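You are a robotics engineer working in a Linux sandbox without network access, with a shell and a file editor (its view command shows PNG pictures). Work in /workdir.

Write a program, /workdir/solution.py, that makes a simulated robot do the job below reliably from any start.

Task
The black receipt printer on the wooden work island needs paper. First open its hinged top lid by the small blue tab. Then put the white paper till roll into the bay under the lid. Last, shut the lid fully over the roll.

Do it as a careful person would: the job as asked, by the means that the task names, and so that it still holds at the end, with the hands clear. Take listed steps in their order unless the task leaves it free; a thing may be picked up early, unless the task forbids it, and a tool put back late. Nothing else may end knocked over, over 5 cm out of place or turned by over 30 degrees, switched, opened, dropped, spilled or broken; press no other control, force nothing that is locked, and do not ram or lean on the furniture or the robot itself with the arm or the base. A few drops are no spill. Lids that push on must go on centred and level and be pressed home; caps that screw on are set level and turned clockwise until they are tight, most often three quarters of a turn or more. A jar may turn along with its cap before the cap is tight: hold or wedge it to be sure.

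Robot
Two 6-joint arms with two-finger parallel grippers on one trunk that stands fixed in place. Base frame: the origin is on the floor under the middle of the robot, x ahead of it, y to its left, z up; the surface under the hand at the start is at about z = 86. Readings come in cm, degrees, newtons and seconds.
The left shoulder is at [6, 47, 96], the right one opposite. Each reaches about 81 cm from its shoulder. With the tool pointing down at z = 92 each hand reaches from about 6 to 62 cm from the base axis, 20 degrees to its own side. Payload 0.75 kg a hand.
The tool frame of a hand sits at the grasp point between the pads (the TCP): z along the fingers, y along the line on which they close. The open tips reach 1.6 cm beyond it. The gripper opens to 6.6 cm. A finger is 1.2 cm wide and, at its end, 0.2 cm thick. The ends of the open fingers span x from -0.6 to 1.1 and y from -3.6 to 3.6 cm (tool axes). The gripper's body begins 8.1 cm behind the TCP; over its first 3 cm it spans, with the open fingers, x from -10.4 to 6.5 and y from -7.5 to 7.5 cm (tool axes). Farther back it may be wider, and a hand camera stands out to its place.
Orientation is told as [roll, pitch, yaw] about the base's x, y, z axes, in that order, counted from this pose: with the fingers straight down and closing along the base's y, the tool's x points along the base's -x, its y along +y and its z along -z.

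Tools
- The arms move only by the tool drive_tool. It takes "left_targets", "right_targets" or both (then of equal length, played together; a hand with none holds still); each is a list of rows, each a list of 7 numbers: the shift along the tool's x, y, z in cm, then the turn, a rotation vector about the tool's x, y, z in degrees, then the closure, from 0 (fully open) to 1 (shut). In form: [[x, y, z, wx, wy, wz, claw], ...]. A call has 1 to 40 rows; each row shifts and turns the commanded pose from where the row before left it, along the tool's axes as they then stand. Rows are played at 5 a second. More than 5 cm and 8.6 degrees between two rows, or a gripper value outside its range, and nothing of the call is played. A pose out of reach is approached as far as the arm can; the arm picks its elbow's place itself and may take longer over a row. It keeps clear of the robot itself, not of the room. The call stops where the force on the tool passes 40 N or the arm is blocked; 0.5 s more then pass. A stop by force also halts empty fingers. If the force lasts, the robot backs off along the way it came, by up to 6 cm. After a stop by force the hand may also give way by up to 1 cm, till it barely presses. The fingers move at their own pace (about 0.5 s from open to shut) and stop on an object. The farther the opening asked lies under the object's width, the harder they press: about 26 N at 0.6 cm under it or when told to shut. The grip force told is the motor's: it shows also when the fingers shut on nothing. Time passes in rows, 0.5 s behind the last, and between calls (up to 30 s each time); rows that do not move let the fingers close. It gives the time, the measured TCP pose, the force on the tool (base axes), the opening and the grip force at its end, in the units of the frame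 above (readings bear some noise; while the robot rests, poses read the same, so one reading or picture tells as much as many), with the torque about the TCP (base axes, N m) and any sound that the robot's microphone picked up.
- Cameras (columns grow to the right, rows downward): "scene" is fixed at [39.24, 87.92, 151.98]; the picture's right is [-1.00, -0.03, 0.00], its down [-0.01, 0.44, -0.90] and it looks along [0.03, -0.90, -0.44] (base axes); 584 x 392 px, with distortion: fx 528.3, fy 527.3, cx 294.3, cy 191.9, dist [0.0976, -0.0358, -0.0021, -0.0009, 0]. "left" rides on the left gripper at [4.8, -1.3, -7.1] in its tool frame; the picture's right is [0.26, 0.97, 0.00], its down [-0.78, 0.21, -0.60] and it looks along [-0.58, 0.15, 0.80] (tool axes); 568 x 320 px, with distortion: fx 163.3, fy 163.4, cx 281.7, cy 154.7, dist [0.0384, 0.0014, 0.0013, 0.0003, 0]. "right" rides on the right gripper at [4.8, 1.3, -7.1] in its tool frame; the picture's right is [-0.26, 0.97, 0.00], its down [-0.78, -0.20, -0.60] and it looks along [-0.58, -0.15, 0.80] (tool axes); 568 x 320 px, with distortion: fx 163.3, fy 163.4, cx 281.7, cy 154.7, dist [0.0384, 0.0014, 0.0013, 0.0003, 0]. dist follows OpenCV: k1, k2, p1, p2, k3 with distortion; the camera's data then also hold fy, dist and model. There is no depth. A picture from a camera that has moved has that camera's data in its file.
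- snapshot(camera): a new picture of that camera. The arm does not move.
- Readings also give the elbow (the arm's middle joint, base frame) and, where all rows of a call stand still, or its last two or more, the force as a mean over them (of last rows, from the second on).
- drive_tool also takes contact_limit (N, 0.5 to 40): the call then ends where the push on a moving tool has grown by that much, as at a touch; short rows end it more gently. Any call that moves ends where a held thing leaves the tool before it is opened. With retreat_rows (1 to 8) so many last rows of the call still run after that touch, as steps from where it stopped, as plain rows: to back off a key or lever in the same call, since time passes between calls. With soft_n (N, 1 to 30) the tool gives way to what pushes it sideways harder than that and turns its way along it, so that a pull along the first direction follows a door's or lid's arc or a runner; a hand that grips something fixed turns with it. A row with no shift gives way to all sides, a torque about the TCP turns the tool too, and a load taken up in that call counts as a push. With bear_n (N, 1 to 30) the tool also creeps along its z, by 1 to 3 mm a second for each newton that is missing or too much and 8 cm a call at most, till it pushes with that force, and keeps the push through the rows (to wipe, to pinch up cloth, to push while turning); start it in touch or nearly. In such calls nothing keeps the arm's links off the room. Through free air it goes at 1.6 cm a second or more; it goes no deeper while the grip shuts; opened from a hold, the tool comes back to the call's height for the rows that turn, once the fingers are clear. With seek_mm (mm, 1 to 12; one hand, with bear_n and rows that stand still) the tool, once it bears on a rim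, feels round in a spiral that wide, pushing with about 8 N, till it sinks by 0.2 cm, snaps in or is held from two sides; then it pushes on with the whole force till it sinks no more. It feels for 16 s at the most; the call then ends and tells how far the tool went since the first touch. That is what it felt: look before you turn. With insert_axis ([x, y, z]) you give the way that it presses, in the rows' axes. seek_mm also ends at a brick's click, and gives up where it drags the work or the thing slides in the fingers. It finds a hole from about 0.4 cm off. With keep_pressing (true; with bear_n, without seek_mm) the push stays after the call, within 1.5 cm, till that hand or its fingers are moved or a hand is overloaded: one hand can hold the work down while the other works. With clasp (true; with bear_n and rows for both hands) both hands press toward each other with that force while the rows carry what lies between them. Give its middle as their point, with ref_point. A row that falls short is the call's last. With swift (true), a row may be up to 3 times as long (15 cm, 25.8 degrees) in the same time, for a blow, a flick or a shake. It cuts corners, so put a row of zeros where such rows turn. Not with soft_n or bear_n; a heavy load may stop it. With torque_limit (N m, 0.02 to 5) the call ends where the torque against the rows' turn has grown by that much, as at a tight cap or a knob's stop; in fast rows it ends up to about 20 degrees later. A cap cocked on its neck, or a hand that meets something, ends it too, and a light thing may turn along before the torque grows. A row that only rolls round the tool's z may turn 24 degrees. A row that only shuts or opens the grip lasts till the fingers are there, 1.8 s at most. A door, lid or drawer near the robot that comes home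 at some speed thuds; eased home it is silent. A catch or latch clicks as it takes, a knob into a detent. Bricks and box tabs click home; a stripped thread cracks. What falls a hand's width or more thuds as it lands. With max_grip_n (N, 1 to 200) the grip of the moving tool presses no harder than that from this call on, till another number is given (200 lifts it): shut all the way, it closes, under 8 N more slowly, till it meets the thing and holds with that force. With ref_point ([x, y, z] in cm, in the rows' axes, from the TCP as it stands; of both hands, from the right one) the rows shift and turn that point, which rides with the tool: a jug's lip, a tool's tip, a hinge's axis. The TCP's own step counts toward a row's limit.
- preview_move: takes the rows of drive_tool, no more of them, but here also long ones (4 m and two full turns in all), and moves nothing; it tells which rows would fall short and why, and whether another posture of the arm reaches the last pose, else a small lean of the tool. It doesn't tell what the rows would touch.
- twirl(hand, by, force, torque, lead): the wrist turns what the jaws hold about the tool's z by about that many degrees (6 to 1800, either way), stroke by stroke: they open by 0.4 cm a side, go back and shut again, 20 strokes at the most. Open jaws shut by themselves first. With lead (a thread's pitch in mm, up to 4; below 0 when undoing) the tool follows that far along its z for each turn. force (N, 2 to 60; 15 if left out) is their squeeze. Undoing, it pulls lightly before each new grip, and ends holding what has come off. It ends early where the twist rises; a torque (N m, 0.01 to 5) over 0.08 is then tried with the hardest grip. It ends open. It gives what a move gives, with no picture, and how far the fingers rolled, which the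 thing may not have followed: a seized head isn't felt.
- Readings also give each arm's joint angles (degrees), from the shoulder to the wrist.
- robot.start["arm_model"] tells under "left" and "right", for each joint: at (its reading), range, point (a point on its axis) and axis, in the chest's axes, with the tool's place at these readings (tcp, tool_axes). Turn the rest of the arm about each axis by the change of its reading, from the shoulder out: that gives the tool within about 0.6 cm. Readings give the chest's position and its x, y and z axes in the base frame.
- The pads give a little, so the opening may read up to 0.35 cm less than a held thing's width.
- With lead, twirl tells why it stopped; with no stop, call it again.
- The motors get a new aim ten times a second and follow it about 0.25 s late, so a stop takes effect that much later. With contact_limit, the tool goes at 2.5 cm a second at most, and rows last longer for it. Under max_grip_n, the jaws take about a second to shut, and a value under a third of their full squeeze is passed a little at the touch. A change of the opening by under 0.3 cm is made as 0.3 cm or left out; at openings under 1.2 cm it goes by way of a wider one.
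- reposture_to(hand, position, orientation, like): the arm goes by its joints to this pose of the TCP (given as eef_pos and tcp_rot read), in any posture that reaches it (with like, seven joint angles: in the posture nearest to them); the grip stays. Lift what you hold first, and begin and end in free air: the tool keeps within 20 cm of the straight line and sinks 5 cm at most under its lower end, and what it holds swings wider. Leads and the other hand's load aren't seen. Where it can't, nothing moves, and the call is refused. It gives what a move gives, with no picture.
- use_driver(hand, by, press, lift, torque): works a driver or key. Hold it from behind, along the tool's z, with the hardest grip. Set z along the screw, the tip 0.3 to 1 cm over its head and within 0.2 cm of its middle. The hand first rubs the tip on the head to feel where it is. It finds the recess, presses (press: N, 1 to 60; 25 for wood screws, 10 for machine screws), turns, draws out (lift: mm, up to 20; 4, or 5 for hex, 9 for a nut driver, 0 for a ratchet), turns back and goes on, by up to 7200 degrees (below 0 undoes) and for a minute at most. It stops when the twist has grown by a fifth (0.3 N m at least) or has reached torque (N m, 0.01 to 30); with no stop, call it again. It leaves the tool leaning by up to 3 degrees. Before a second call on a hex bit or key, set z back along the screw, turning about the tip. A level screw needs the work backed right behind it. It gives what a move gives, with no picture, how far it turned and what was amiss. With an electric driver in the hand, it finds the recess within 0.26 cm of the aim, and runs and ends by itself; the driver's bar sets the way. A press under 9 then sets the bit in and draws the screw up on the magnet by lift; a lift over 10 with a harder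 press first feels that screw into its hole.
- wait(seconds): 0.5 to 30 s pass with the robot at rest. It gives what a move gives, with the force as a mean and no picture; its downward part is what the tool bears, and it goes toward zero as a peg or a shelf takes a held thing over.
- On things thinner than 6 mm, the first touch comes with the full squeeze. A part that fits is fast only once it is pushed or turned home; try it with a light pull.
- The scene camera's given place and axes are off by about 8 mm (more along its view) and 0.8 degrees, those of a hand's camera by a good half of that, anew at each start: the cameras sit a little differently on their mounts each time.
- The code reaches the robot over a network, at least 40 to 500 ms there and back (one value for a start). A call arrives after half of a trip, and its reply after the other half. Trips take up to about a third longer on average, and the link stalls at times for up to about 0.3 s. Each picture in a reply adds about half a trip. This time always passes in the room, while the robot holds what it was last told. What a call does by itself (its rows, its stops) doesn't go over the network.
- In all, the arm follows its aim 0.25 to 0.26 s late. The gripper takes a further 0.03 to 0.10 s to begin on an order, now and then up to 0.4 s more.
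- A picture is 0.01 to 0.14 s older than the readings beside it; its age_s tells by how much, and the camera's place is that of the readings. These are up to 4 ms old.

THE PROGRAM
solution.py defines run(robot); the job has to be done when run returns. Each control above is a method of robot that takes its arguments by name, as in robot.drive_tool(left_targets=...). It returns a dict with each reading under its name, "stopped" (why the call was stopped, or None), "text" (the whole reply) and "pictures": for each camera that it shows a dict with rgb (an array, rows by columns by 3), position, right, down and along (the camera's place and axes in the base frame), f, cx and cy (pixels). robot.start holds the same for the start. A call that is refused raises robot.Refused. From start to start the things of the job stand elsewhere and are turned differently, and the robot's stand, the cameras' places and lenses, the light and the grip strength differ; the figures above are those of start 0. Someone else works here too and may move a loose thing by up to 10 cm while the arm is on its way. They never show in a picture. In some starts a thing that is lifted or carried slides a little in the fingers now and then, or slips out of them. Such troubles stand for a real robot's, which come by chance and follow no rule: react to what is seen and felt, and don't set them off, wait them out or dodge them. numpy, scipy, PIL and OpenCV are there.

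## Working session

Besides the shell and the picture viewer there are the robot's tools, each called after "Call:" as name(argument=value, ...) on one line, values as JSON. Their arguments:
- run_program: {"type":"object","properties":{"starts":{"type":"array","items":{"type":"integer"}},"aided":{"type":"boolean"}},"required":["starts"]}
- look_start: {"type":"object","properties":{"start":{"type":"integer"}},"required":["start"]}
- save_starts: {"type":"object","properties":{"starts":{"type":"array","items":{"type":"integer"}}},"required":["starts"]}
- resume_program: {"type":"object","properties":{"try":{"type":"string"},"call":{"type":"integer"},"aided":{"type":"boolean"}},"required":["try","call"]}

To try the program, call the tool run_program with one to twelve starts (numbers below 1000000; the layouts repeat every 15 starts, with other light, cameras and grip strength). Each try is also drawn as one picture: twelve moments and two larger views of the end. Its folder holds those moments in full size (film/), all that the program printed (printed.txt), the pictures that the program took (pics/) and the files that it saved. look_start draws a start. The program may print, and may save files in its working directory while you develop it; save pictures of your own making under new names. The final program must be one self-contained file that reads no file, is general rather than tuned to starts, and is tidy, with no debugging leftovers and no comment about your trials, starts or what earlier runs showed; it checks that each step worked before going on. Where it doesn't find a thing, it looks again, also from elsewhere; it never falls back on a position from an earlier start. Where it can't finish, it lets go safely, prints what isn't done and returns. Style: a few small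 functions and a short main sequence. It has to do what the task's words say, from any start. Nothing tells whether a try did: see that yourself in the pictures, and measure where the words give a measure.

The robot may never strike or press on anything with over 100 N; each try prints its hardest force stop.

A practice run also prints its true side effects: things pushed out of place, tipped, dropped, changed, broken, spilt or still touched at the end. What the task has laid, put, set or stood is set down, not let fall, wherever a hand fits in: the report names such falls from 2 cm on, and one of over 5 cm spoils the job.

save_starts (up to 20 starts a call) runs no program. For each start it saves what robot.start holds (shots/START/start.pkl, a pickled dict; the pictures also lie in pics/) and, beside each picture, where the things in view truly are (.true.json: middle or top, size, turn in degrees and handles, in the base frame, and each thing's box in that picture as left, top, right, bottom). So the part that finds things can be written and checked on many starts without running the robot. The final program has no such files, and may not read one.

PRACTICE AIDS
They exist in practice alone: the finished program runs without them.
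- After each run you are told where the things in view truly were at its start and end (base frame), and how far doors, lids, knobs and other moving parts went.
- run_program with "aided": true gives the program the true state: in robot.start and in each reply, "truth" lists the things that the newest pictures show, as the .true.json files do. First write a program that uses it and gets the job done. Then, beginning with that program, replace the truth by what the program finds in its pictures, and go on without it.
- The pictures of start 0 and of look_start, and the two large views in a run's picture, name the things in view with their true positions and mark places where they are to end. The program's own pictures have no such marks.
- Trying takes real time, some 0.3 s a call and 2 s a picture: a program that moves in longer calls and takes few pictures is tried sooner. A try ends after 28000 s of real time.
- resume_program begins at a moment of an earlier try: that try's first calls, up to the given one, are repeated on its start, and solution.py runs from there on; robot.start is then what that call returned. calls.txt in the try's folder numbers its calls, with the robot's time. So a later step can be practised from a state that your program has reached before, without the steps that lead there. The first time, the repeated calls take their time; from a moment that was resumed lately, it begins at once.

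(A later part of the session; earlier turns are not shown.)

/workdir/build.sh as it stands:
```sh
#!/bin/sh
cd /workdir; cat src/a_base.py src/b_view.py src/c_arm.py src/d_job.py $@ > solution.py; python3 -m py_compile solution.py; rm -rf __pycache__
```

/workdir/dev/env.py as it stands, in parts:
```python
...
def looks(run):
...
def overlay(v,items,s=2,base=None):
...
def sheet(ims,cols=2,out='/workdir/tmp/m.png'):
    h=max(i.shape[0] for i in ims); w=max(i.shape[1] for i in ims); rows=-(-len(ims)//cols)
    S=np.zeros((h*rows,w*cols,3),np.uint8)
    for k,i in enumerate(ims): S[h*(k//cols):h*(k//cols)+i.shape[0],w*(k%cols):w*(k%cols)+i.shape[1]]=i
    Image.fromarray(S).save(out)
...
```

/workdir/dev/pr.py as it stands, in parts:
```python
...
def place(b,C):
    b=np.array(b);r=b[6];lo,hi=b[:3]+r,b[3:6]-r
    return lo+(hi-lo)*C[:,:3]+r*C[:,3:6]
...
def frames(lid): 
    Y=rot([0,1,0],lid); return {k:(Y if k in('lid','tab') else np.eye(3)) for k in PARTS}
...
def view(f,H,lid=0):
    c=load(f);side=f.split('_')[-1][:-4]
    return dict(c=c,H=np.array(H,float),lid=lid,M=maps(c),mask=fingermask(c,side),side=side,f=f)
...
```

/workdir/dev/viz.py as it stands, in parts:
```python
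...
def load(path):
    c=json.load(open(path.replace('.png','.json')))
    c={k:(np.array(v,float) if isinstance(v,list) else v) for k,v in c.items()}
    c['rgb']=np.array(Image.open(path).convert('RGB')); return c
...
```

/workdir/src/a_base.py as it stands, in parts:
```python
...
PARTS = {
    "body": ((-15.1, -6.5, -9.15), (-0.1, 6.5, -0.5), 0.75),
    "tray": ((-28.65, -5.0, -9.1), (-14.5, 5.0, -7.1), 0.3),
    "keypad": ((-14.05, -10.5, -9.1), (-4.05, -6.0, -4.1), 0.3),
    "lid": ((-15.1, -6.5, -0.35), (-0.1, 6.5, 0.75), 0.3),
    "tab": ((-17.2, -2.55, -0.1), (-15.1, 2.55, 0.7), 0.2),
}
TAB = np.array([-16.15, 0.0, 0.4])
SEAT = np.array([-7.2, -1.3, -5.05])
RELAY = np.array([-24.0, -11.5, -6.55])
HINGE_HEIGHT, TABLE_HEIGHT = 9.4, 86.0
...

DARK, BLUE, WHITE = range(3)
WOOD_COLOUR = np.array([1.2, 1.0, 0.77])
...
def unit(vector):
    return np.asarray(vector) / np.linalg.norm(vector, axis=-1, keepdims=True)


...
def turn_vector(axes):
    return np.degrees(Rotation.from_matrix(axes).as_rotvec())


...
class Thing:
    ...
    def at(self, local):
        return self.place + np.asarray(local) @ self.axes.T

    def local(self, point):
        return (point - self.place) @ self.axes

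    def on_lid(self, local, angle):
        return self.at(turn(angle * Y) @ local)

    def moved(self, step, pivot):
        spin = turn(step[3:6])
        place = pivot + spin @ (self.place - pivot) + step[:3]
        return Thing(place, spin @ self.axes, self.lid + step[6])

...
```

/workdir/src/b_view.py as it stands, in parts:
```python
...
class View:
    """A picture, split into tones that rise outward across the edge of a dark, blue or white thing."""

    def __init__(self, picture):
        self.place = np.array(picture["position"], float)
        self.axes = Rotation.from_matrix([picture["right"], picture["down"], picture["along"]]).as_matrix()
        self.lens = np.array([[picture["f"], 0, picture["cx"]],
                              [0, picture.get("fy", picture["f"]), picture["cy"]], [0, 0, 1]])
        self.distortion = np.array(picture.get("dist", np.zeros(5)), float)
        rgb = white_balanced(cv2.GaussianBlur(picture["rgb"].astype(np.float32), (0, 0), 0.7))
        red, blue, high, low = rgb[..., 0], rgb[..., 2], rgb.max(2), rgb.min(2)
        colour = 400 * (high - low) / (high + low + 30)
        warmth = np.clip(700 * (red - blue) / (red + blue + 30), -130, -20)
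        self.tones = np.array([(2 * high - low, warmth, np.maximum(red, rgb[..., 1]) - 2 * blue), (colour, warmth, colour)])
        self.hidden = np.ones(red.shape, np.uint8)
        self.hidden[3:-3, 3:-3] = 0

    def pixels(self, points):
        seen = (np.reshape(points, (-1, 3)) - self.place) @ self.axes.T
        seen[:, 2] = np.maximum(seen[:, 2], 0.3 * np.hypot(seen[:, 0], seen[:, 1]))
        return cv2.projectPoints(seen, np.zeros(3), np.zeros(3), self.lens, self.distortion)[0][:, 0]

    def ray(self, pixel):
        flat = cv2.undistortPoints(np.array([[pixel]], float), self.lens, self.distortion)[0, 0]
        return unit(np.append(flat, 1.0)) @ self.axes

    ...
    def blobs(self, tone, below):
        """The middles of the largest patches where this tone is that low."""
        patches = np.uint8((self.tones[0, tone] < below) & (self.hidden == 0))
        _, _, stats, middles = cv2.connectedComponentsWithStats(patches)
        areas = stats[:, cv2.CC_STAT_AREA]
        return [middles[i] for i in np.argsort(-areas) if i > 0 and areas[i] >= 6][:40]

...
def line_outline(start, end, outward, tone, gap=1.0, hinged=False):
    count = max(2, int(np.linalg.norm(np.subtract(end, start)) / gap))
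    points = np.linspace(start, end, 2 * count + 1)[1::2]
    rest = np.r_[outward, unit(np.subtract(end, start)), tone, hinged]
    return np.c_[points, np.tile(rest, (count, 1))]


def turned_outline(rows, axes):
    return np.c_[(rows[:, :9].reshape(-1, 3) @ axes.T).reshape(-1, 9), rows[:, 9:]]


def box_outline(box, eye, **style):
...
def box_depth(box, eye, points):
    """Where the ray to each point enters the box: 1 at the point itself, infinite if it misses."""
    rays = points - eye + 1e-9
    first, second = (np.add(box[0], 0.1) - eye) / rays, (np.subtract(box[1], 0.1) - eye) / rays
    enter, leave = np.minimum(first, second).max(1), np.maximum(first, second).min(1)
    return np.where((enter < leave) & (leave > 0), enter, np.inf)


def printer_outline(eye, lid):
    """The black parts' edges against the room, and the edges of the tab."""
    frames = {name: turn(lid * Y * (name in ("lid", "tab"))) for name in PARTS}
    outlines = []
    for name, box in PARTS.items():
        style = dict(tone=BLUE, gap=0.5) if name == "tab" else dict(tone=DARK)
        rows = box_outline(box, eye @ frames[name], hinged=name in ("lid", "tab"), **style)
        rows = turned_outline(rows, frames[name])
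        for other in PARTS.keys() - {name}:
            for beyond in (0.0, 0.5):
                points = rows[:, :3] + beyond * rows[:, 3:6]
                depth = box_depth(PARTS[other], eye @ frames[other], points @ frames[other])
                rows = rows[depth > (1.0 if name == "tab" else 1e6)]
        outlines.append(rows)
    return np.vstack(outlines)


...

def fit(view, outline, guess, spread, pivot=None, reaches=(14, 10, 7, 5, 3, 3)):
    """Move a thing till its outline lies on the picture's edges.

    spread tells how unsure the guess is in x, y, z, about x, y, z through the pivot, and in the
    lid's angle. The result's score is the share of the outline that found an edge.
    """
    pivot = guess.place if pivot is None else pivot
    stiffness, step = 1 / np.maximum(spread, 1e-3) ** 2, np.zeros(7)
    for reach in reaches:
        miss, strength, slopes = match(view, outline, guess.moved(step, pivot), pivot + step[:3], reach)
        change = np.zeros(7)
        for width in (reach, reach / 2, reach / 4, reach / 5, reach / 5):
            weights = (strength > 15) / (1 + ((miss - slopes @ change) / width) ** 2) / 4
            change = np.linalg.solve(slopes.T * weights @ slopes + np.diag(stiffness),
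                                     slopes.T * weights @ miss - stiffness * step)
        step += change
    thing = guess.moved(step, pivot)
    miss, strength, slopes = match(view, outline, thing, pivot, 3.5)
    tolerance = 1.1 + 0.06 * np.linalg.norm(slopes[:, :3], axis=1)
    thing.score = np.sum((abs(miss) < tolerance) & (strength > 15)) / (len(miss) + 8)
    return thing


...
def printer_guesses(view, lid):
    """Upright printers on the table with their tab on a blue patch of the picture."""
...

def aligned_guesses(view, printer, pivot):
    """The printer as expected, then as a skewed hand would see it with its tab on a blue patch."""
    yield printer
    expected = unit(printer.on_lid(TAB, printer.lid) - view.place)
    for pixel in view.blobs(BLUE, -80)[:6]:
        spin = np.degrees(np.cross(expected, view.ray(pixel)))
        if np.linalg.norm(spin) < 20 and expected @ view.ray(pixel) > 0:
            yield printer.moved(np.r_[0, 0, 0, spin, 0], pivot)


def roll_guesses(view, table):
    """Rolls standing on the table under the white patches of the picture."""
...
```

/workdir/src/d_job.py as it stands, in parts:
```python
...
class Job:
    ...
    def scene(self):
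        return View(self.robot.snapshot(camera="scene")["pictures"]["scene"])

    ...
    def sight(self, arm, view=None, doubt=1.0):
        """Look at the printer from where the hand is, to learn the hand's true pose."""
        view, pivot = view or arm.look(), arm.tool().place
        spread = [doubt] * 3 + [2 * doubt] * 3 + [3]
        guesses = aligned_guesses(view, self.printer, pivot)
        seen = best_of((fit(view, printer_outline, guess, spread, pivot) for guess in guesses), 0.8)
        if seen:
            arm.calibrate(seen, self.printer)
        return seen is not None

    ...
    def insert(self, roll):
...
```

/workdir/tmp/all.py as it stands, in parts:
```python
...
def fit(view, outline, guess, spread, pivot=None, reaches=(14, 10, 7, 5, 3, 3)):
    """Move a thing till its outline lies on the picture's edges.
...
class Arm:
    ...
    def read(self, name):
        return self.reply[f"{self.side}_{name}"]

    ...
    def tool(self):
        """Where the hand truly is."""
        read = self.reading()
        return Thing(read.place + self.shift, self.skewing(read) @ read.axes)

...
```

```bash
cd /workdir && cat > tmp/q.py <<'E'
import sys; sys.path.insert(0,'dev')
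from env import *
rng=np.random.default_rng(1); ims=[]
for run,i in (('013_start0',2),('014_start5',3),('010_start13',2)):
    v=looks(run)[i]; t=max((f[2] for f in v.fits),key=lambda t:t.score); piv=v.tool.place; sp=[1.5]*3+[3]*3+[3]
    us=[fit(v,printer_outline,t.moved(rng.normal(size=7)*([.7]*3+[1.5]*3+[1]),piv),sp,piv) for k in range(14)]
    us.sort(key=lambda u:-u.score)
    for u in us: print(run,round(u.score,2),u.local(piv),turn_vector(u.axes),round(u.lid,1))
    alt=[u for u in us if np.linalg.norm(u.local(piv)-us[0].local(piv))>.5]
    for u in [us[0]]+alt[:1]: ims.append(overlay(v,[(printer_outline,u)],s=3)[:620,600:1500])
sheet(ims,2)
E
python3 tmp/q.py
```

```text
013_start0 0.82 [-21.18   7.27   3.42] [ 0.12 -0.91  1.99] 0.4
013_start0 0.82 [-21.19   7.27   3.42] [ 0.11 -0.86  1.96] 0.4
013_start0 0.81 [-21.19   7.27   3.4 ] [ 0.16 -0.86  1.96] 0.3
013_start0 0.81 [-21.21   7.3    3.33] [ 0.42 -0.79  1.89] 0.2
013_start0 0.81 [-21.2    7.32   3.33] [ 0.49 -0.85  1.94] 0.2
013_start0 0.81 [-21.2    7.32   3.32] [ 0.52 -0.82  1.93] 0.2
013_start0 0.81 [-21.21   7.32   3.31] [ 0.52 -0.8   1.9 ] 0.2
013_start0 0.81 [-21.17   7.31   3.37] [ 0.38 -0.94  1.95] 0.3
013_start0 0.81 [-21.2    7.28   3.38] [ 0.24 -0.82  1.93] 0.3
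013_start0 0.8 [-21.21   7.29   3.34] [ 0.35 -0.78  1.9 ] 0.2
013_start0 0.67 [-21.11   7.79   3.38] [ 0.11 -0.57  3.41] 0.2
013_start0 0.65 [-20.73   8.18   3.76] [ 0.99 -2.1   4.19] 1.8
013_start0 0.64 [-20.78   8.03   3.82] [ 0.25 -1.92  4.13] 1.7
013_start0 0.46 [-20.18   7.39   2.44] [-0.87 -6.03  2.96] -4.4
014_start5 0.87 [-21.33   6.72   3.55] [ 0.12 -0.06  1.24] -0.2
014_start5 0.87 [-21.32   6.7    3.56] [ 0.03 -0.03  1.22] -0.1
014_start5 0.87 [-21.33   6.69   3.7 ] [-0.27 -0.33  1.22] 0.1
014_start5 0.87 [-21.34   6.68   3.59] [-0.11 -0.09  1.17] -0.1
014_start5 0.87 [-21.27   6.75   3.59] [ 0.15 -0.18  1.38] 0.0
014_start5 0.87 [-21.33   6.75   3.53] [ 0.28 -0.09  1.24] -0.2
014_start5 0.86 [-21.2    6.81   3.52] [ 0.49 -0.18  1.5 ] -0.0
014_start5 0.83 [-21.26   7.24   4.44] [-0.98 -1.72  2.81] 1.5
014_start5 0.82 [-21.28   7.43   4.05] [ 0.45 -1.33  3.01] 0.9
014_start5 0.82 [-21.31   7.42   4.11] [ 0.26 -1.44  2.95] 1.0
014_start5 0.82 [-21.31   7.42   4.11] [ 0.27 -1.36  2.93] 1.0
014_start5 0.81 [-21.31   7.43   4.1 ] [ 0.34 -1.42  2.95] 1.0
014_start5 0.8 [-21.31   7.38   4.21] [-0.06 -1.54  2.91] 1.1
014_start5 0.63 [-20.97   7.5    3.84] [ 0.74 -7.22  3.19] -1.7
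010_start13 0.89 [-21.29   9.04   4.14] [0.99 0.8  1.38] 0.0
010_start13 0.88 [-21.24   9.04   4.22] [0.84 0.63 1.48] 0.2
010_start13 0.88 [-21.26   9.03   4.21] [0.82 0.7  1.45] 0.2
010_start13 0.88 [-21.25   9.04   4.19] [0.9  0.72 1.47] 0.1
010_start13 0.77 [-21.36   9.46   3.58] [0.98 2.43 2.57] -1.7
010_start13 0.75 [-21.09  10.11   4.48] [ 1.48 -0.21  4.11] 0.6
010_start13 0.73 [-21.1   10.06   4.4 ] [1.51 0.01 3.94] 0.5
010_start13 0.73 [-21.19   9.97   4.28] [1.4  0.32 3.77] -0.0
010_start13 0.72 [-21.32   9.73   3.94] [1.28 1.38 3.19] -0.8
010_start13 0.72 [-21.2    9.95   4.25] [1.43 0.45 3.7 ] -0.0
010_start13 0.72 [-21.1   10.03   4.43] [1.36 0.03 3.97] 0.4
010_start13 0.71 [-21.2   10.     4.35] [1.32 0.22 3.79] 0.1
010_start13 0.71 [-21.17  10.02   4.31] [1.5  0.24 3.84] 0.1
010_start13 0.71 [-21.15  10.02   4.49] [ 1.15 -0.1   3.95] 0.4
```

View /workdir/tmp/m.png

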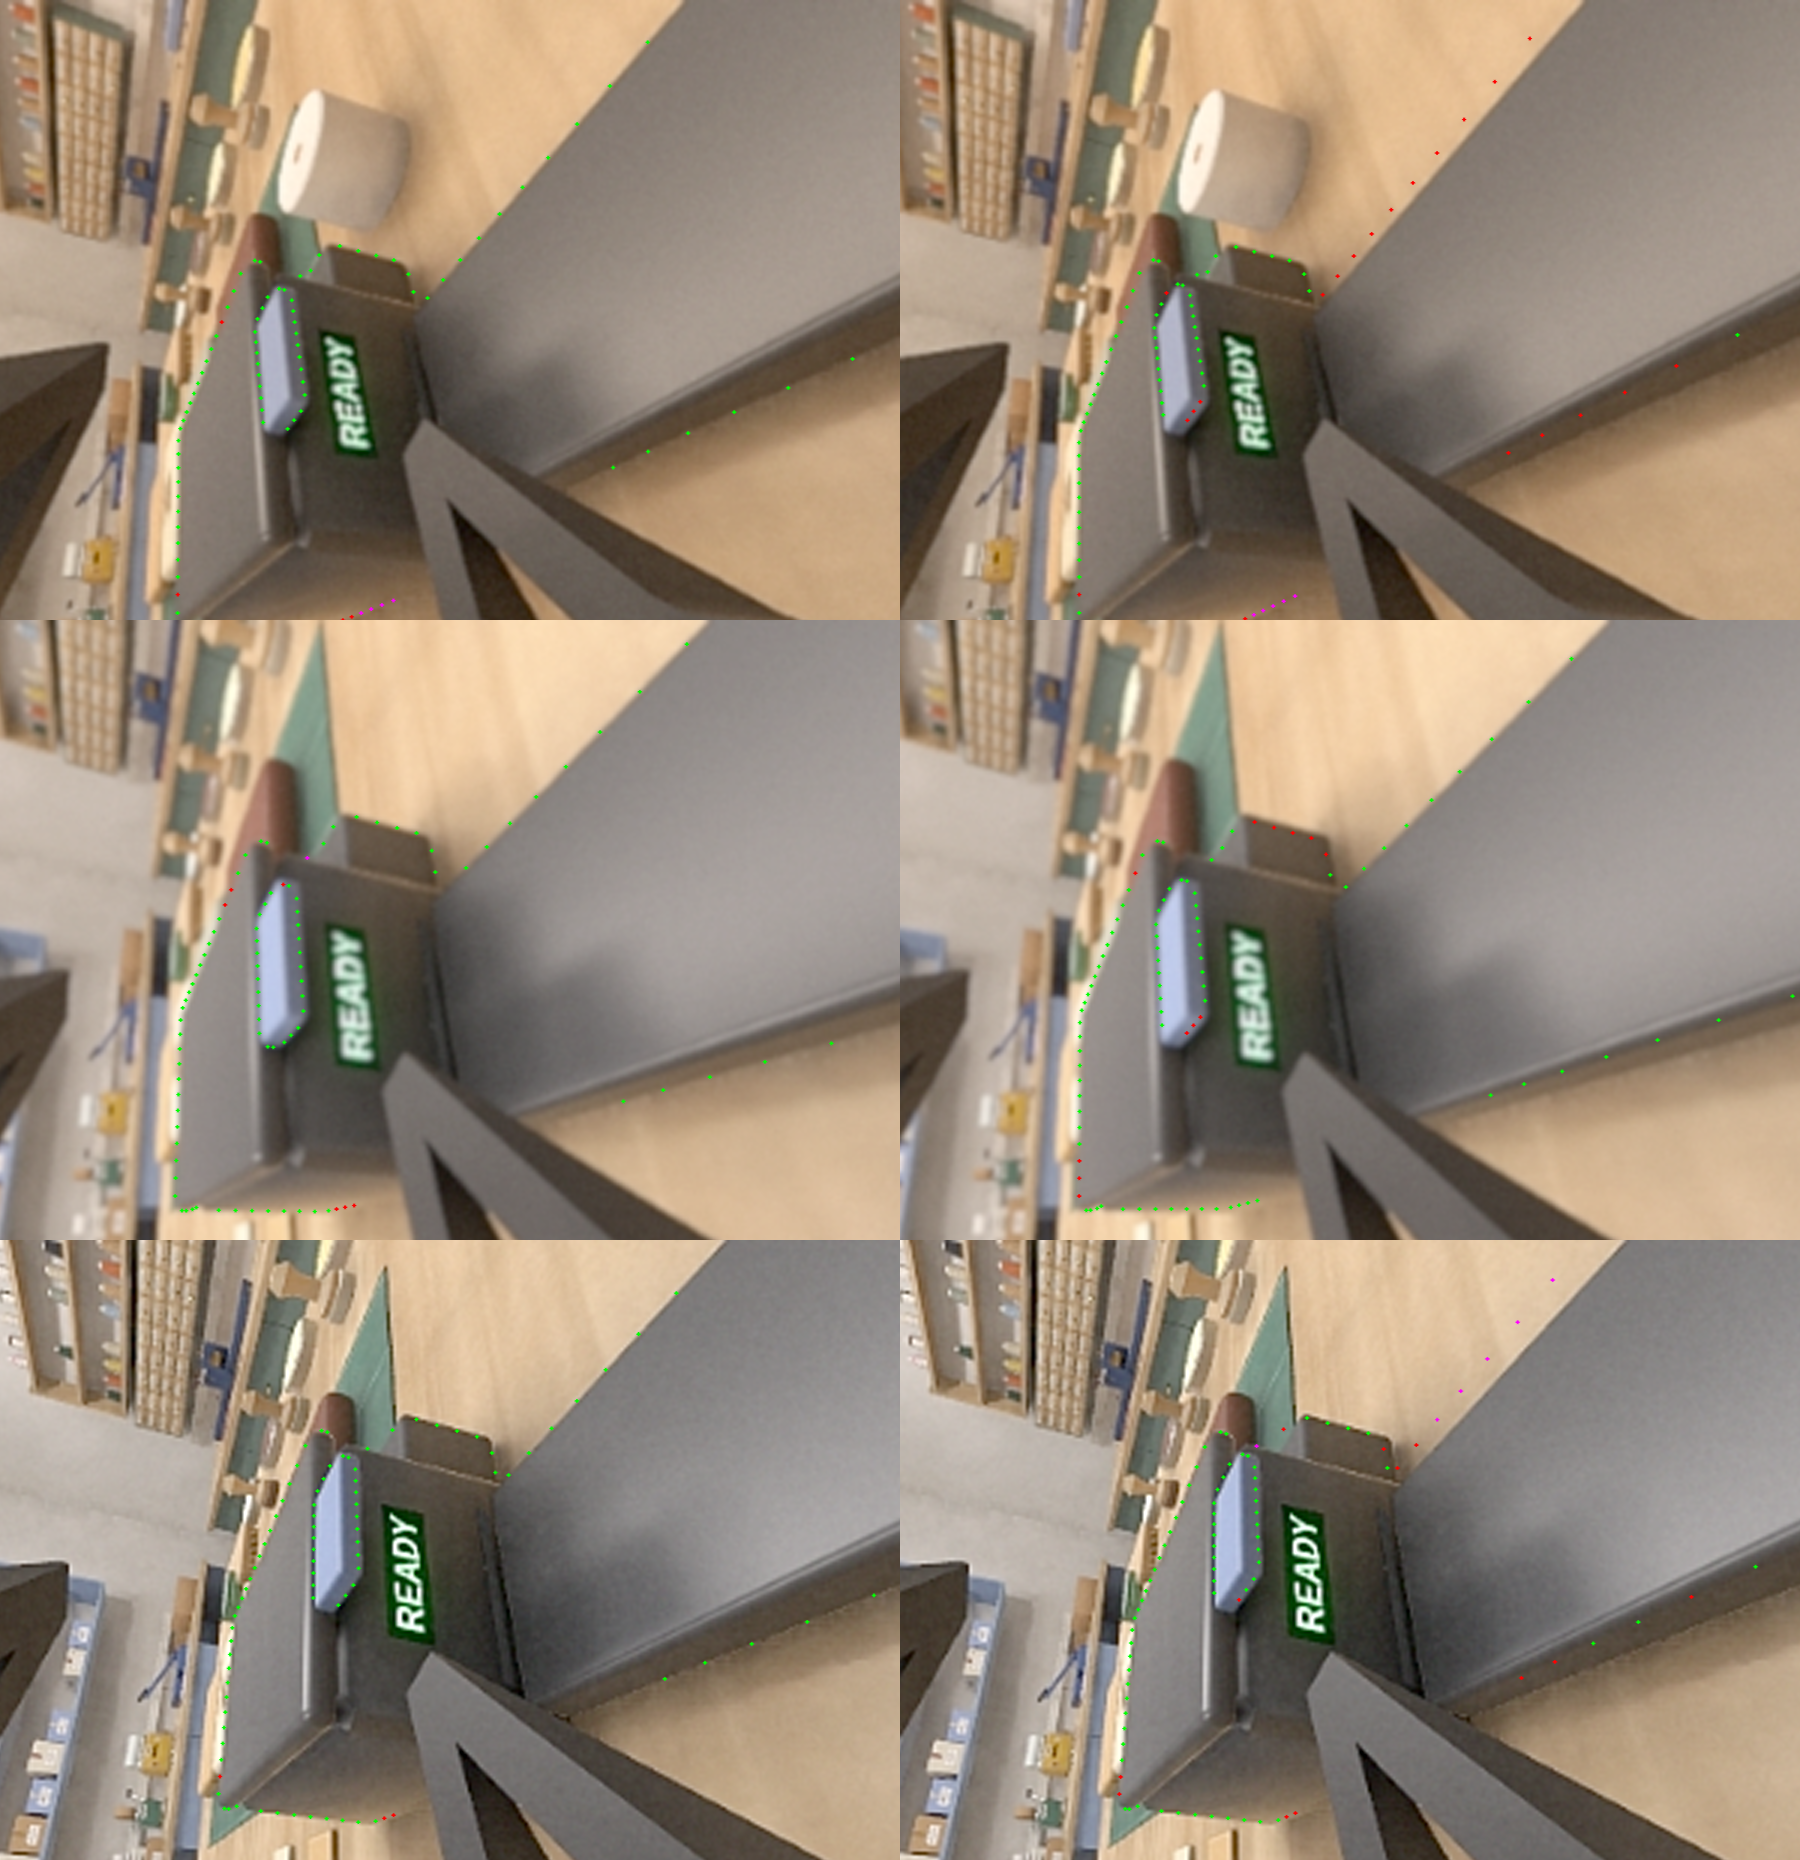

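```bash
cd /workdir && cat > tmp/q.py <<'E'
import sys; sys.path.insert(0,'dev')
from env import *
rng=np.random.default_rng(1)
for run,i in (('013_start0',2),('014_start5',3),('010_start13',2),('014_start1',3),('013_start10',2),('013_start1',4),('014_start1',10),('013_start10',4)):
    v=looks(run)[i]; t=max((f[2] for f in v.fits),key=lambda t:t.score); piv=v.tool.place; sp=[1.5]*3+[3]*3+[3]
    u=max((fit(v,printer_outline,t.moved(rng.normal(size=7)*([.5]*3+[1]*3+[1]),piv),sp,piv) for k in range(8)),key=lambda u:u.score)
    ys,zs=np.arange(-5,5,.02),np.arange(-6,-.6,.02)
    G=np.stack([np.full((len(zs),len(ys)),-15.13),*np.meshgrid(ys,zs)],-1)
    px=v.pixels(u.at(G.reshape(-1,3))).reshape(len(zs),len(ys),2).astype(np.float32)
    rgb=v.raw.astype(np.float32); g=400*(rgb[...,0]-rgb[...,1])/(rgb[...,0]+rgb[...,1]+30)
    im=cv2.remap(g,px[...,0],px[...,1],cv2.INTER_LINEAR); m=im<-45
    r=np.where(m.mean(1)>.15)[0]; c=np.where(m.mean(0)>.1)[0]
    print(run,i,round(u.score,2),'y',ys[c[[0,-1]]],'z',zs[r[[0,-1]]],'min',np.percentile(im[m],10).round())
E
python3 tmp/q.py
```

```text
013_start0 2 0.81 y [-2.92  3.02] z [-3.86 -1.94] min -131.0
014_start5 3 0.83 y [-2.92  3.38] z [-3.94 -1.76] min -112.0
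010_start13 2 0.88 y [-3.06  3.06] z [-4.04 -2.02] min -180.0
014_start1 3 0.86 y [-2.96  3.  ] z [-4.02 -2.08] min -136.0
013_start10 2 0.88 y [-2.98  3.  ] z [-4.   -2.04] min -152.0
013_start1 4 0.83 y [-2.98  2.98] z [-4.44 -2.28] min -146.0
014_start1 10 0.83 y [-3.06  2.94] z [-4.56 -2.5 ] min -170.0
013_start10 4 0.83 y [-2.98  2.98] z [-4.44 -2.28] min -146.0
```

```bash
cd /workdir && python3 - <<'E'
p='src/b_view.py'; s=open(p).read()
s=s.replace('''        red, blue, high, low = rgb[..., 0], rgb[..., 2], rgb.max(2), rgb.min(2)
        colour = 400 * (high - low) / (high + low + 30)
        warmth = np.clip(700 * (red - blue) / (red + blue + 30), -130, -20)
        self.tones = np.array([(2 * high - low, warmth, np.maximum(red, rgb[..., 1]) - 2 * blue), (colour, warmth, colour)])
''','''        (red, green, blue), high, low = np.moveaxis(rgb, 2, 0), rgb.max(2), rgb.min(2)
        colour = 400 * (high - low) / (high + low + 30)
        not_blue = np.clip(700 * (red - blue) / (red + blue + 30), -130, -20)
        not_green = np.clip(400 * (np.maximum(red, blue) - green) / (high + green + 30), -110, -10)
        self.tones = np.array([(2 * high - low, not_blue, not_green, np.maximum(red, green) - 2 * blue),
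                               (colour, not_blue, not_green, colour)])
''')
s=s.replace("across the edge of a dark, blue or white thing.","across the edge of a thing of that tone.")
s=s.replace('''    outlines = []
    for name, box in PARTS.items():
        style = dict(tone=BLUE, gap=0.5) if name == "tab" else dict(tone=DARK)
        rows = box_outline(box, eye @ frames[name], hinged=name in ("lid", "tab"), **style)
        rows = turned_outline(rows, frames[name])
        for other in PARTS.keys() - {name}:
            for beyond in (0.0, 0.5):
                points = rows[:, :3] + beyond * rows[:, 3:6]
                depth = box_depth(PARTS[other], eye @ frames[other], points @ frames[other])
                rows = rows[depth > (1.0 if name == "tab" else 1e6)]
''','''    outlines = []
    for name, box in PARTS.items():
        tone, near = {"tab": BLUE, "display": GREEN}.get(name, DARK), eye @ frames[name]
        gap = np.clip(0.04 * np.linalg.norm(near - np.clip(near, *box[:2])), 0.4, 1.0 if tone == DARK else 0.6)
        rows = box_outline(box, near, tone=tone, gap=gap, hinged=name in ("lid", "tab"))
        rows = turned_outline(rows, frames[name])
        for other in PARTS.keys() - {name, "display"}:
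            for beyond in (0.0, 0.5):
                points = rows[:, :3] + beyond * rows[:, 3:6]
                depth = box_depth(PARTS[other], eye @ frames[other], points @ frames[other])
                rows = rows[depth > (1e6 if tone == DARK else 1.0)]
''')
s=s.replace("and the edges of the tab.","and the edges of the tab and the display.")
s=s.replace("count = max(2, int(np.linalg.norm(np.subtract(end, start)) / gap))","count = max(1, int(np.linalg.norm(np.subtract(end, start)) / gap))")
s=s.replace("reaches=(14, 10, 7, 5, 3, 3)","reaches=(16, 12, 9, 7, 5, 4, 3)")
s=s.replace("for width in (reach, reach / 2, reach / 4, reach / 5, reach / 5):","for width in (reach, reach / 2, reach / 3, reach / 3):")
s=s.replace('''    """The printer as expected, then as a skewed hand would see it with its tab on a blue patch."""
    yield printer
    expected = unit(printer.on_lid(TAB, printer.lid) - view.place)
    for pixel in view.blobs(BLUE, -80)[:6]:
        spin = np.degrees(np.cross(expected, view.ray(pixel)))
        if np.linalg.norm(spin) < 20 and expected @ view.ray(pixel) > 0:
            yield printer.moved(np.r_[0, 0, 0, spin, 0], pivot)
''','''    """The printer as expected, then turned or shifted to bring its tab or display on a patch of that colour."""
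    yield printer
    for tone, mark in ((BLUE, printer.on_lid(TAB, printer.lid)), (GREEN, printer.at(DISPLAY))):
        distance = np.linalg.norm(mark - view.place)
        for pixel in view.blobs(tone, -60)[:4]:
            shift = view.place + distance * view.ray(pixel) - mark
            if np.linalg.norm(shift) < 0.35 * distance:
                spin = np.degrees(np.cross(mark - view.place, shift)) / distance ** 2
                yield printer.moved(np.r_[shift, 0, 0, 0, 0], view.place)
                yield printer.moved(np.r_[0, 0, 0, spin, 0], view.place)
''').replace("def aligned_guesses(view, printer, pivot):","def aligned_guesses(view, printer):")
open(p,'w').write(s)
p='src/a_base.py'; s=open(p).read()
s=s.replace("DARK, BLUE, WHITE = range(3)","DARK, BLUE, GREEN, WHITE = range(4)")
s=s.replace('''    "tab": ((-17.2, -2.55, -0.1), (-15.1, 2.55, 0.7), 0.2),
}
TAB = np.array([-16.15, 0.0, 0.4])
''','''    "tab": ((-17.2, -2.55, -0.1), (-15.1, 2.55, 0.7), 0.2),
    "display": ((-15.16, -3.0, -4.02), (-15.1, 3.0, -2.02), 0.01),
}
TAB, DISPLAY = np.array([-16.15, 0.0, 0.4]), np.array([-15.1, 0.0, -3.0])
''')
open(p,'w').write(s)
s=open('src/d_job.py').read().replace("aligned_guesses(view, self.printer, pivot)","aligned_guesses(view, self.printer)"); open('src/d_job.py','w').write(s)
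E
R="010_start13 012_start1 013_start0 013_start1 013_start10 013_start5 014_start1 014_start5"; time V=1 python3 dev/ev.py $R
```

```text
src printer_outline 30 score pct [0.71 0.78 0.85 0.89] err pct [0.1  0.29 0.97 2.22] scores of off>1: [0.84 0.84 0.83 0.8  0.8  0.8  0.8  0.78] worst ['013_start0#2', '012_start1#0', '013_start0#4']
   010_start13#0 0.78 [0.35 0.25 0.05 0.62 0.29 0.3 ] [0.81 0.79 0.78 0.76 0.79 0.79]
   010_start13#1 0.85 [0.2  0.27 0.29 0.25 0.41 0.27] [0.86 0.86 0.85 0.85 0.85 0.85]
   010_start13#2 0.9 [1.87 0.02 1.39 1.32 1.29 0.01] [0.8  0.9  0.84 0.83 0.84 0.9 ]
   010_start13#7 0.8 [0.26 0.29 0.08 0.09 0.1  0.17] [0.78 0.82 0.8  0.81 0.81 0.8 ]
   012_start1#0 0.75 [0.3  0.49 0.05 0.35 0.3  0.47] [0.78 0.76 0.75 0.72 0.73 0.78]
   012_start1#1 0.86 [0.02 2.43 0.04 0.04 0.02 0.02] [0.86 0.52 0.86 0.85 0.85 0.86]
   012_start1#2 0.87 [1.29 1.34 0.03 1.31 0.05 1.36] [0.78 0.8  0.87 0.78 0.87 0.8 ]
   013_start0#0 0.81 [0.16 0.18 0.06 0.07 0.21 0.21] [0.81 0.81 0.82 0.82 0.79 0.8 ]
   013_start0#1 0.85 [0.07 0.28 0.04 0.06 0.09 0.12] [0.85 0.85 0.85 0.85 0.86 0.85]
   013_start0#2 0.71 [0.13 0.14 0.83 1.04 0.94 0.09] [0.73 0.73 0.71 0.8  0.72 0.72]
   013_start0#4 0.76 [0.3  0.22 0.11 0.22 0.21 0.39] [0.79 0.77 0.77 0.77 0.77 0.77]
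   013_start1#0 0.87 [3.49 0.26 0.16 1.67 0.1  0.01] [0.46 0.89 0.88 0.41 0.83 0.87]
   013_start1#1 0.83 [0.08 0.08 0.03 0.11 0.06 0.01] [0.83 0.82 0.83 0.82 0.83 0.83]
   013_start1#2 0.89 [0.02 0.02 0.02 0.98 1.   0.02] [0.89 0.89 0.88 0.84 0.83 0.89]
   013_start1#4 0.84 [0.03 0.04 0.05 0.04 0.06 0.04] [0.84 0.84 0.84 0.84 0.85 0.85]
   013_start10#0 0.87 [0.13 0.09 0.11 0.66 0.08 3.99] [0.87 0.82 0.84 0.84 0.87 0.51]
   013_start10#1 0.83 [0.04 0.16 0.09 0.14 0.12 0.06] [0.83 0.82 0.83 0.82 0.82 0.83]
   013_start10#2 0.89 [0.01 0.03 0.05 0.02 0.12 0.03] [0.88 0.88 0.87 0.88 0.72 0.88]
   013_start10#4 0.84 [0.01 0.03 0.02 0.03 0.02 0.05] [0.84 0.84 0.84 0.84 0.85 0.83]
   013_start5#0 0.83 [3.45 0.16 0.05 0.35 0.19 0.34] [0.38 0.82 0.83 0.82 0.82 0.83]
   013_start5#1 0.85 [0.14 0.08 0.06 0.06 0.21 0.02] [0.84 0.86 0.86 0.85 0.85 0.86]
   013_start5#2 0.82 [0.04 0.93 0.97 0.04 0.95 0.03] [0.82 0.8  0.82 0.83 0.8  0.83]
   013_start5#4 0.86 [0.07 0.3  0.38 0.05 0.41 0.07] [0.87 0.88 0.87 0.87 0.87 0.86]
   014_start1#1 0.82 [0.15 0.04 0.05 0.1  0.4  0.02] [0.83 0.82 0.82 0.82 0.85 0.82]
   014_start1#2 0.87 [0.09 0.04 0.04 0.04 0.03 0.09] [0.85 0.84 0.86 0.87 0.86 0.87]
   014_start1#3 0.86 [0.02 0.03 0.06 0.07 0.02 0.02] [0.87 0.87 0.87 0.86 0.87 0.86]
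   014_start1#10 0.87 [0.05 0.11 0.06 0.05 0.03 0.03] [0.87 0.86 0.87 0.86 0.87 0.87]
   014_start5#1 0.85 [0.36 2.74 0.02 0.32 2.78 0.09] [0.84 0.59 0.85 0.84 0.55 0.85]
   014_start5#2 0.9 [0.1  0.13 0.16 0.11 0.28 0.21] [0.9  0.9  0.89 0.9  0.89 0.89]
   014_start5#3 0.87 [0.08 0.03 0.89 0.03 0.13 0.03] [0.87 0.87 0.88 0.87 0.84 0.87]
src roll_outline 14 score pct [0.61 0.79 0.85 0.88] err pct [0.01 0.02 0.03 0.05] scores of off>1: [] worst ['014_start1#9', '014_start1#8', '012_start1#12']
real	0m15.909s
user	0m15.668s
sys	0m0.381s
```

```bash
cd /workdir && sed -i 's/(colour, not_blue, not_green, colour)\])/(0.35 * colour, not_blue, not_green, colour)])/' src/b_view.py && R="010_start13 012_start1 013_start0 013_start1 013_start10 013_start5 014_start1 014_start5"; V=1 python3 dev/ev.py $R | grep -E "^src|#2 |#3 "
```

```text
src printer_outline 30 score pct [0.71 0.77 0.82 0.86] err pct [0.08 0.15 0.31 2.24] scores of off>1: [0.76 0.66 0.61 0.5  0.48 0.46 0.46 0.44] worst ['013_start0#4', '013_start5#0', '010_start13#7']
   010_start13#2 0.86 [1.88 0.03 0.06 0.02 0.01 0.02] [0.76 0.87 0.86 0.86 0.86 0.86]
   012_start1#2 0.85 [0.05 0.04 0.02 0.02 0.04 0.04] [0.85 0.85 0.85 0.85 0.85 0.85]
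   013_start0#2 0.77 [0.08 0.07 0.05 1.51 1.56 0.01] [0.78 0.78 0.77 0.66 0.61 0.78]
   013_start1#2 0.87 [0.02 0.01 0.01 0.02 0.01 0.02] [0.87 0.87 0.86 0.87 0.87 0.87]
   013_start10#2 0.87 [0.01 0.02 0.04 0.02 0.12 0.02] [0.87 0.87 0.86 0.87 0.71 0.87]
   013_start5#2 0.82 [0.06 0.05 0.05 0.03 0.08 0.02] [0.82 0.82 0.82 0.83 0.83 0.82]
   014_start1#2 0.82 [0.06 0.04 0.06 0.06 0.03 0.06] [0.82 0.82 0.83 0.82 0.83 0.82]
   014_start1#3 0.85 [0.03 0.04 0.06 0.06 0.02 0.02] [0.85 0.85 0.85 0.84 0.85 0.84]
   014_start5#2 0.83 [0.08 0.14 0.16 0.11 0.3  0.23] [0.83 0.82 0.82 0.82 0.82 0.83]
   014_start5#3 0.89 [0.06 0.04 0.03 0.04 0.1  0.03] [0.85 0.86 0.88 0.87 0.86 0.89]
src roll_outline 14 score pct [0.61 0.79 0.85 0.88] err pct [0.01 0.02 0.03 0.05] scores of off>1: [] worst ['014_start1#9', '014_start1#8', '012_start1#12']
```

```bash
cd /workdir && cat > dev/t_scene.py <<'E'
import sys; sys.path.insert(0,'/workdir/dev')
from env import *
for p in sorted(glob.glob('/workdir/shots/*/start.pkl'),key=lambda p:int(p.split('/')[-2]))[int(sys.argv[1])::int(sys.argv[2])]:
    s=pickle.load(open(p,'rb')); n=p.split('/')[-2]
    T=json.load(open(glob.glob(f'/workdir/shots/{n}/**/*scene.true.json',recursive=True)[0])); T=T if isinstance(T,list) else T['things']
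    T={t['name']:t for t in T}
    H=np.array(T['receipt printer lid']['centre'])+[7.8,0,-.1]; Rl=np.array(T['till roll']['centre']) if 'till roll' in T else np.zeros(3)
    v=View(s['pictures']['scene']); t0=time.time()
    F=[fit(v,printer_outline,g,[3,3,.3,1,1,15,5]) for g in printer_guesses(v,0)]
    b=max(F,key=lambda t:t.score); w=[t.score for t in F if np.linalg.norm(t.place-H)>4]
    G=[fit(v,roll_outline,g,[2,2,.7,0,0,0,0]) for g in roll_guesses(v,b.place[2]-9.4)]
    r=max(G,key=lambda t:t.score); wr=sorted([(round(float(t.score),2),t.place.round().tolist()) for t in G if np.linalg.norm(t.place-Rl)>4])[::-1]
    print(n,'cam',v.place.round(),f'{b.score:.2f}',b.place-H,turn_vector(b.axes).round(1),f'lid {b.lid:.1f} wrong {max(w,default=0):.2f} n{len(F)} | roll {r.score:.2f}',r.place-Rl,wr[:1],f'{time.time()-t0:.1f}s')
E
(python3 dev/t_scene.py 0 2 > tmp/a.txt & python3 dev/t_scene.py 1 2 > tmp/b.txt; wait; cat tmp/a.txt tmp/b.txt | sort -n); cat > tmp/q.py <<'E'
import sys; sys.path.insert(0,'dev')
from env import *
v=looks('014_start5')[6]
for g in roll_guesses(v,86.9): t=fit(v,roll_outline,g,[2,2,.7,0,0,0,0]); print(g.place,t.place,round(t.score,2))
E
python3 tmp/q.py
```

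```text
0 cam [ 39.  88. 152.] 0.85 [ 0.25 -0.65  0.01] [0.1 0.  0.4] lid 0.1 wrong 0.26 n7 | roll 0.57 [ 0.31 -1.4   0.05] [(0.31, [26.0, 3.0, 89.0])] 0.5s
1 cam [149.  16. 181.] 0.91 [-0.06 -1.8  -0.09] [-0.6 -0.5 -0.2] lid 0.7 wrong 0.41 n63 | roll 0.88 [-0.55 -1.91  0.  ] [(0.15, [44.0, 4.0, 89.0])] 3.1s
2 cam [ -9.  60. 159.] 0.87 [-0.55  0.44  0.  ] [ 0.  -0.3  0.1] lid 0.3 wrong 0.28 n56 | roll 0.75 [-0.57  0.3   0.06] [(0.33, [51.0, 3.0, 89.0])] 3.0s
3 cam [-14. -59. 158.] 0.88 [1.18 1.12 0.03] [-0.2 -0.7  0.6] lid -0.3 wrong 0.26 n56 | roll 0.72 [0.93 0.62 0.12] [(0.41, [20.0, -0.0, 89.0])] 3.0s
4 cam [ 97.  41. 176.] 0.91 [-0.27  1.56 -0.13] [ 0.2 -0.9 -1.3] lid -0.1 wrong 0.35 n56 | roll 0.85 [-0.68  2.12  0.02] [(0.34, [27.0, -49.0, 88.0])] 3.0s
5 cam [-27.  78. 185.] 0.74 [ 0.02 -0.09  0.04] [ 0.  -0.3  0.6] lid 0.4 wrong 0.38 n21 | roll 0.88 [ 0.34 -0.58  0.04] [(0.45, [22.0, -12.0, 88.0])] 1.2s
6 cam [-28.  70. 192.] 0.82 [ 0.88  0.09 -0.04] [ 0.2 -0.4  0. ] lid -0.0 wrong 0.33 n56 | roll 0.80 [ 0.87  0.25 -0.05] [(0.4, [52.0, 8.0, 89.0])] 3.0s
7 cam [ 95.  71. 205.] 0.86 [ 0.98 -1.55 -0.02] [-0.3 -0.7  1. ] lid -0.5 wrong 0.32 n70 | roll 0.85 [ 1.33 -1.98 -0.01] [(0.28, [29.0, -58.0, 90.0])] 3.4s
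8 cam [ 64. -76. 155.] 0.91 [-0.99 -0.31  0.12] [-0.3  0.1  0.1] lid 0.1 wrong 0.26 n35 | roll 0.89 [-1.32 -0.53  0.48] [(0.57, [75.0, 30.0, 89.0])] 1.8s
9 cam [ 43. -78. 161.] 0.83 [-0.88 -0.45 -0.38] [-0.6 -0.4 -1. ] lid -1.8 wrong 0.33 n126 | roll 0.79 [-1.09  0.15 -0.34] [(0.48, [25.0, -2.0, 89.0])] 6.4s
10 cam [149.  31. 178.] 0.79 [ 1.27  0.29 -0.23] [-0.5 -1.7  0.3] lid -0.7 wrong 0.32 n49 | roll 0.89 [ 1.11  0.77 -0.41] [(0.29, [59.0, 9.0, 89.0])] 2.5s
11 cam [151. -20. 173.] 0.79 [-0.86 -1.63 -0.12] [ 0.4 -0.6 -0. ] lid -0.8 wrong 0.34 n42 | roll 0.91 [-0.74 -1.57 -0.02] [(0.22, [53.0, -2.0, 89.0])] 2.2s
12 cam [ 55. -77. 166.] 0.83 [-0.46 -0.95 -0.23] [-0.5 -0.6 -0.3] lid -0.9 wrong 0.22 n7 | roll 0.74 [-0.35 -0.69 -0.16] [(0.34, [55.0, 15.0, 89.0])] 0.7s
13 cam [ 50. -78. 159.] 0.85 [-2.84  0.17 -0.14] [-0.3 -0.2  0.3] lid -0.4 wrong 0.28 n98 | roll 0.89 [-2.9   0.14 -0.06] [(0.44, [73.0, 31.0, 89.0])] 5.0s
14 cam [ 84.  50. 174.] 0.81 [ 0.78  0.79 -0.04] [-0.3 -0.9 -0.9] lid -0.1 wrong 0.34 n91 | roll 0.89 [0.42 1.28 0.01] [(0.34, [26.0, -50.0, 89.0])] 4.8s
15 cam [ 79. -71. 161.] 0.82 [ 0.87  0.05 -0.3 ] [-0.6 -1.2 -0.1] lid -1.2 wrong 0.35 n35 | roll 0.87 [ 0.91 -0.11 -0.19] [(0.56, [77.0, 23.0, 89.0])] 1.8s
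16 cam [ 74. -73. 159.] 0.67 [-0.1  -1.04 -0.37] [-0.5 -1.3 -1.1] lid -3.0 wrong 0.45 n98 | roll 0.85 [-0.08 -0.26 -0.59] [(0.39, [75.0, 28.0, 88.0])] 4.9s
17 cam [ 66. 103. 184.] 0.85 [ 0.94 -0.28 -0.06] [-0.  -0.8 -0.1] lid -0.9 wrong 0.23 n7 | roll 0.88 [ 0.73 -0.15 -0.1 ] [(0.33, [77.0, 33.0, 89.0])] 0.5s
18 cam [-26. -75. 190.] 0.89 [-0.84 -0.09  0.02] [-0.2 -0.2 -0.1] lid -0.4 wrong 0.31 n84 | roll 0.71 [-0.69  0.04  0.04] [(0.3, [51.0, 9.0, 89.0])] 4.5s
19 cam [ -2.  53. 173.] 0.82 [ 1.87 -0.34  0.21] [-0.1 -0.5  0.2] lid -0.2 wrong 0.14 n7 | roll 0.79 [ 1.9  -0.55  0.38] [(0.38, [76.0, 36.0, 89.0])] 0.6s
[ 46.96 -19.56  89.75] [ 46.96 -19.63  90.34] 0.76
[ 65.53 -48.24  89.75] [ 67.78 -47.06  89.75] 0.22
[ 64.76 -48.58  89.75] [ 66.88 -46.78  90.12] 0.2
```

```bash
cd /workdir && cat > tmp/q.py <<'E'
import sys; sys.path.insert(0,'dev')
from env import *
ims=[]
for n in (0,18,3,12,16,8):
    s=pickle.load(open(f'shots/{n}/start.pkl','rb')); v=View(s['pictures']['scene']); v.raw=s['pictures']['scene']['rgb']
    b=max((fit(v,printer_outline,g,[3,3,.3,1,1,15,5]) for g in printer_guesses(v,0)),key=lambda t:t.score)
    r=max((fit(v,roll_outline,g,[2,2,.7,0,0,0,0]) for g in roll_guesses(v,86)),key=lambda t:t.score)
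    c=np.int32(v.pixels((r.place+b.at([-12,0,-4]))/2)[0]*2.5)
    im=overlay(v,[(printer_outline,b),(roll_outline,r)],s=2.5); x,y=max(c[0]-290,0),max(c[1]-180,0); ims.append(im[y:y+360,x:x+580])
sheet(ims,3)
E
python3 tmp/q.py
```

```text
(no output)
```

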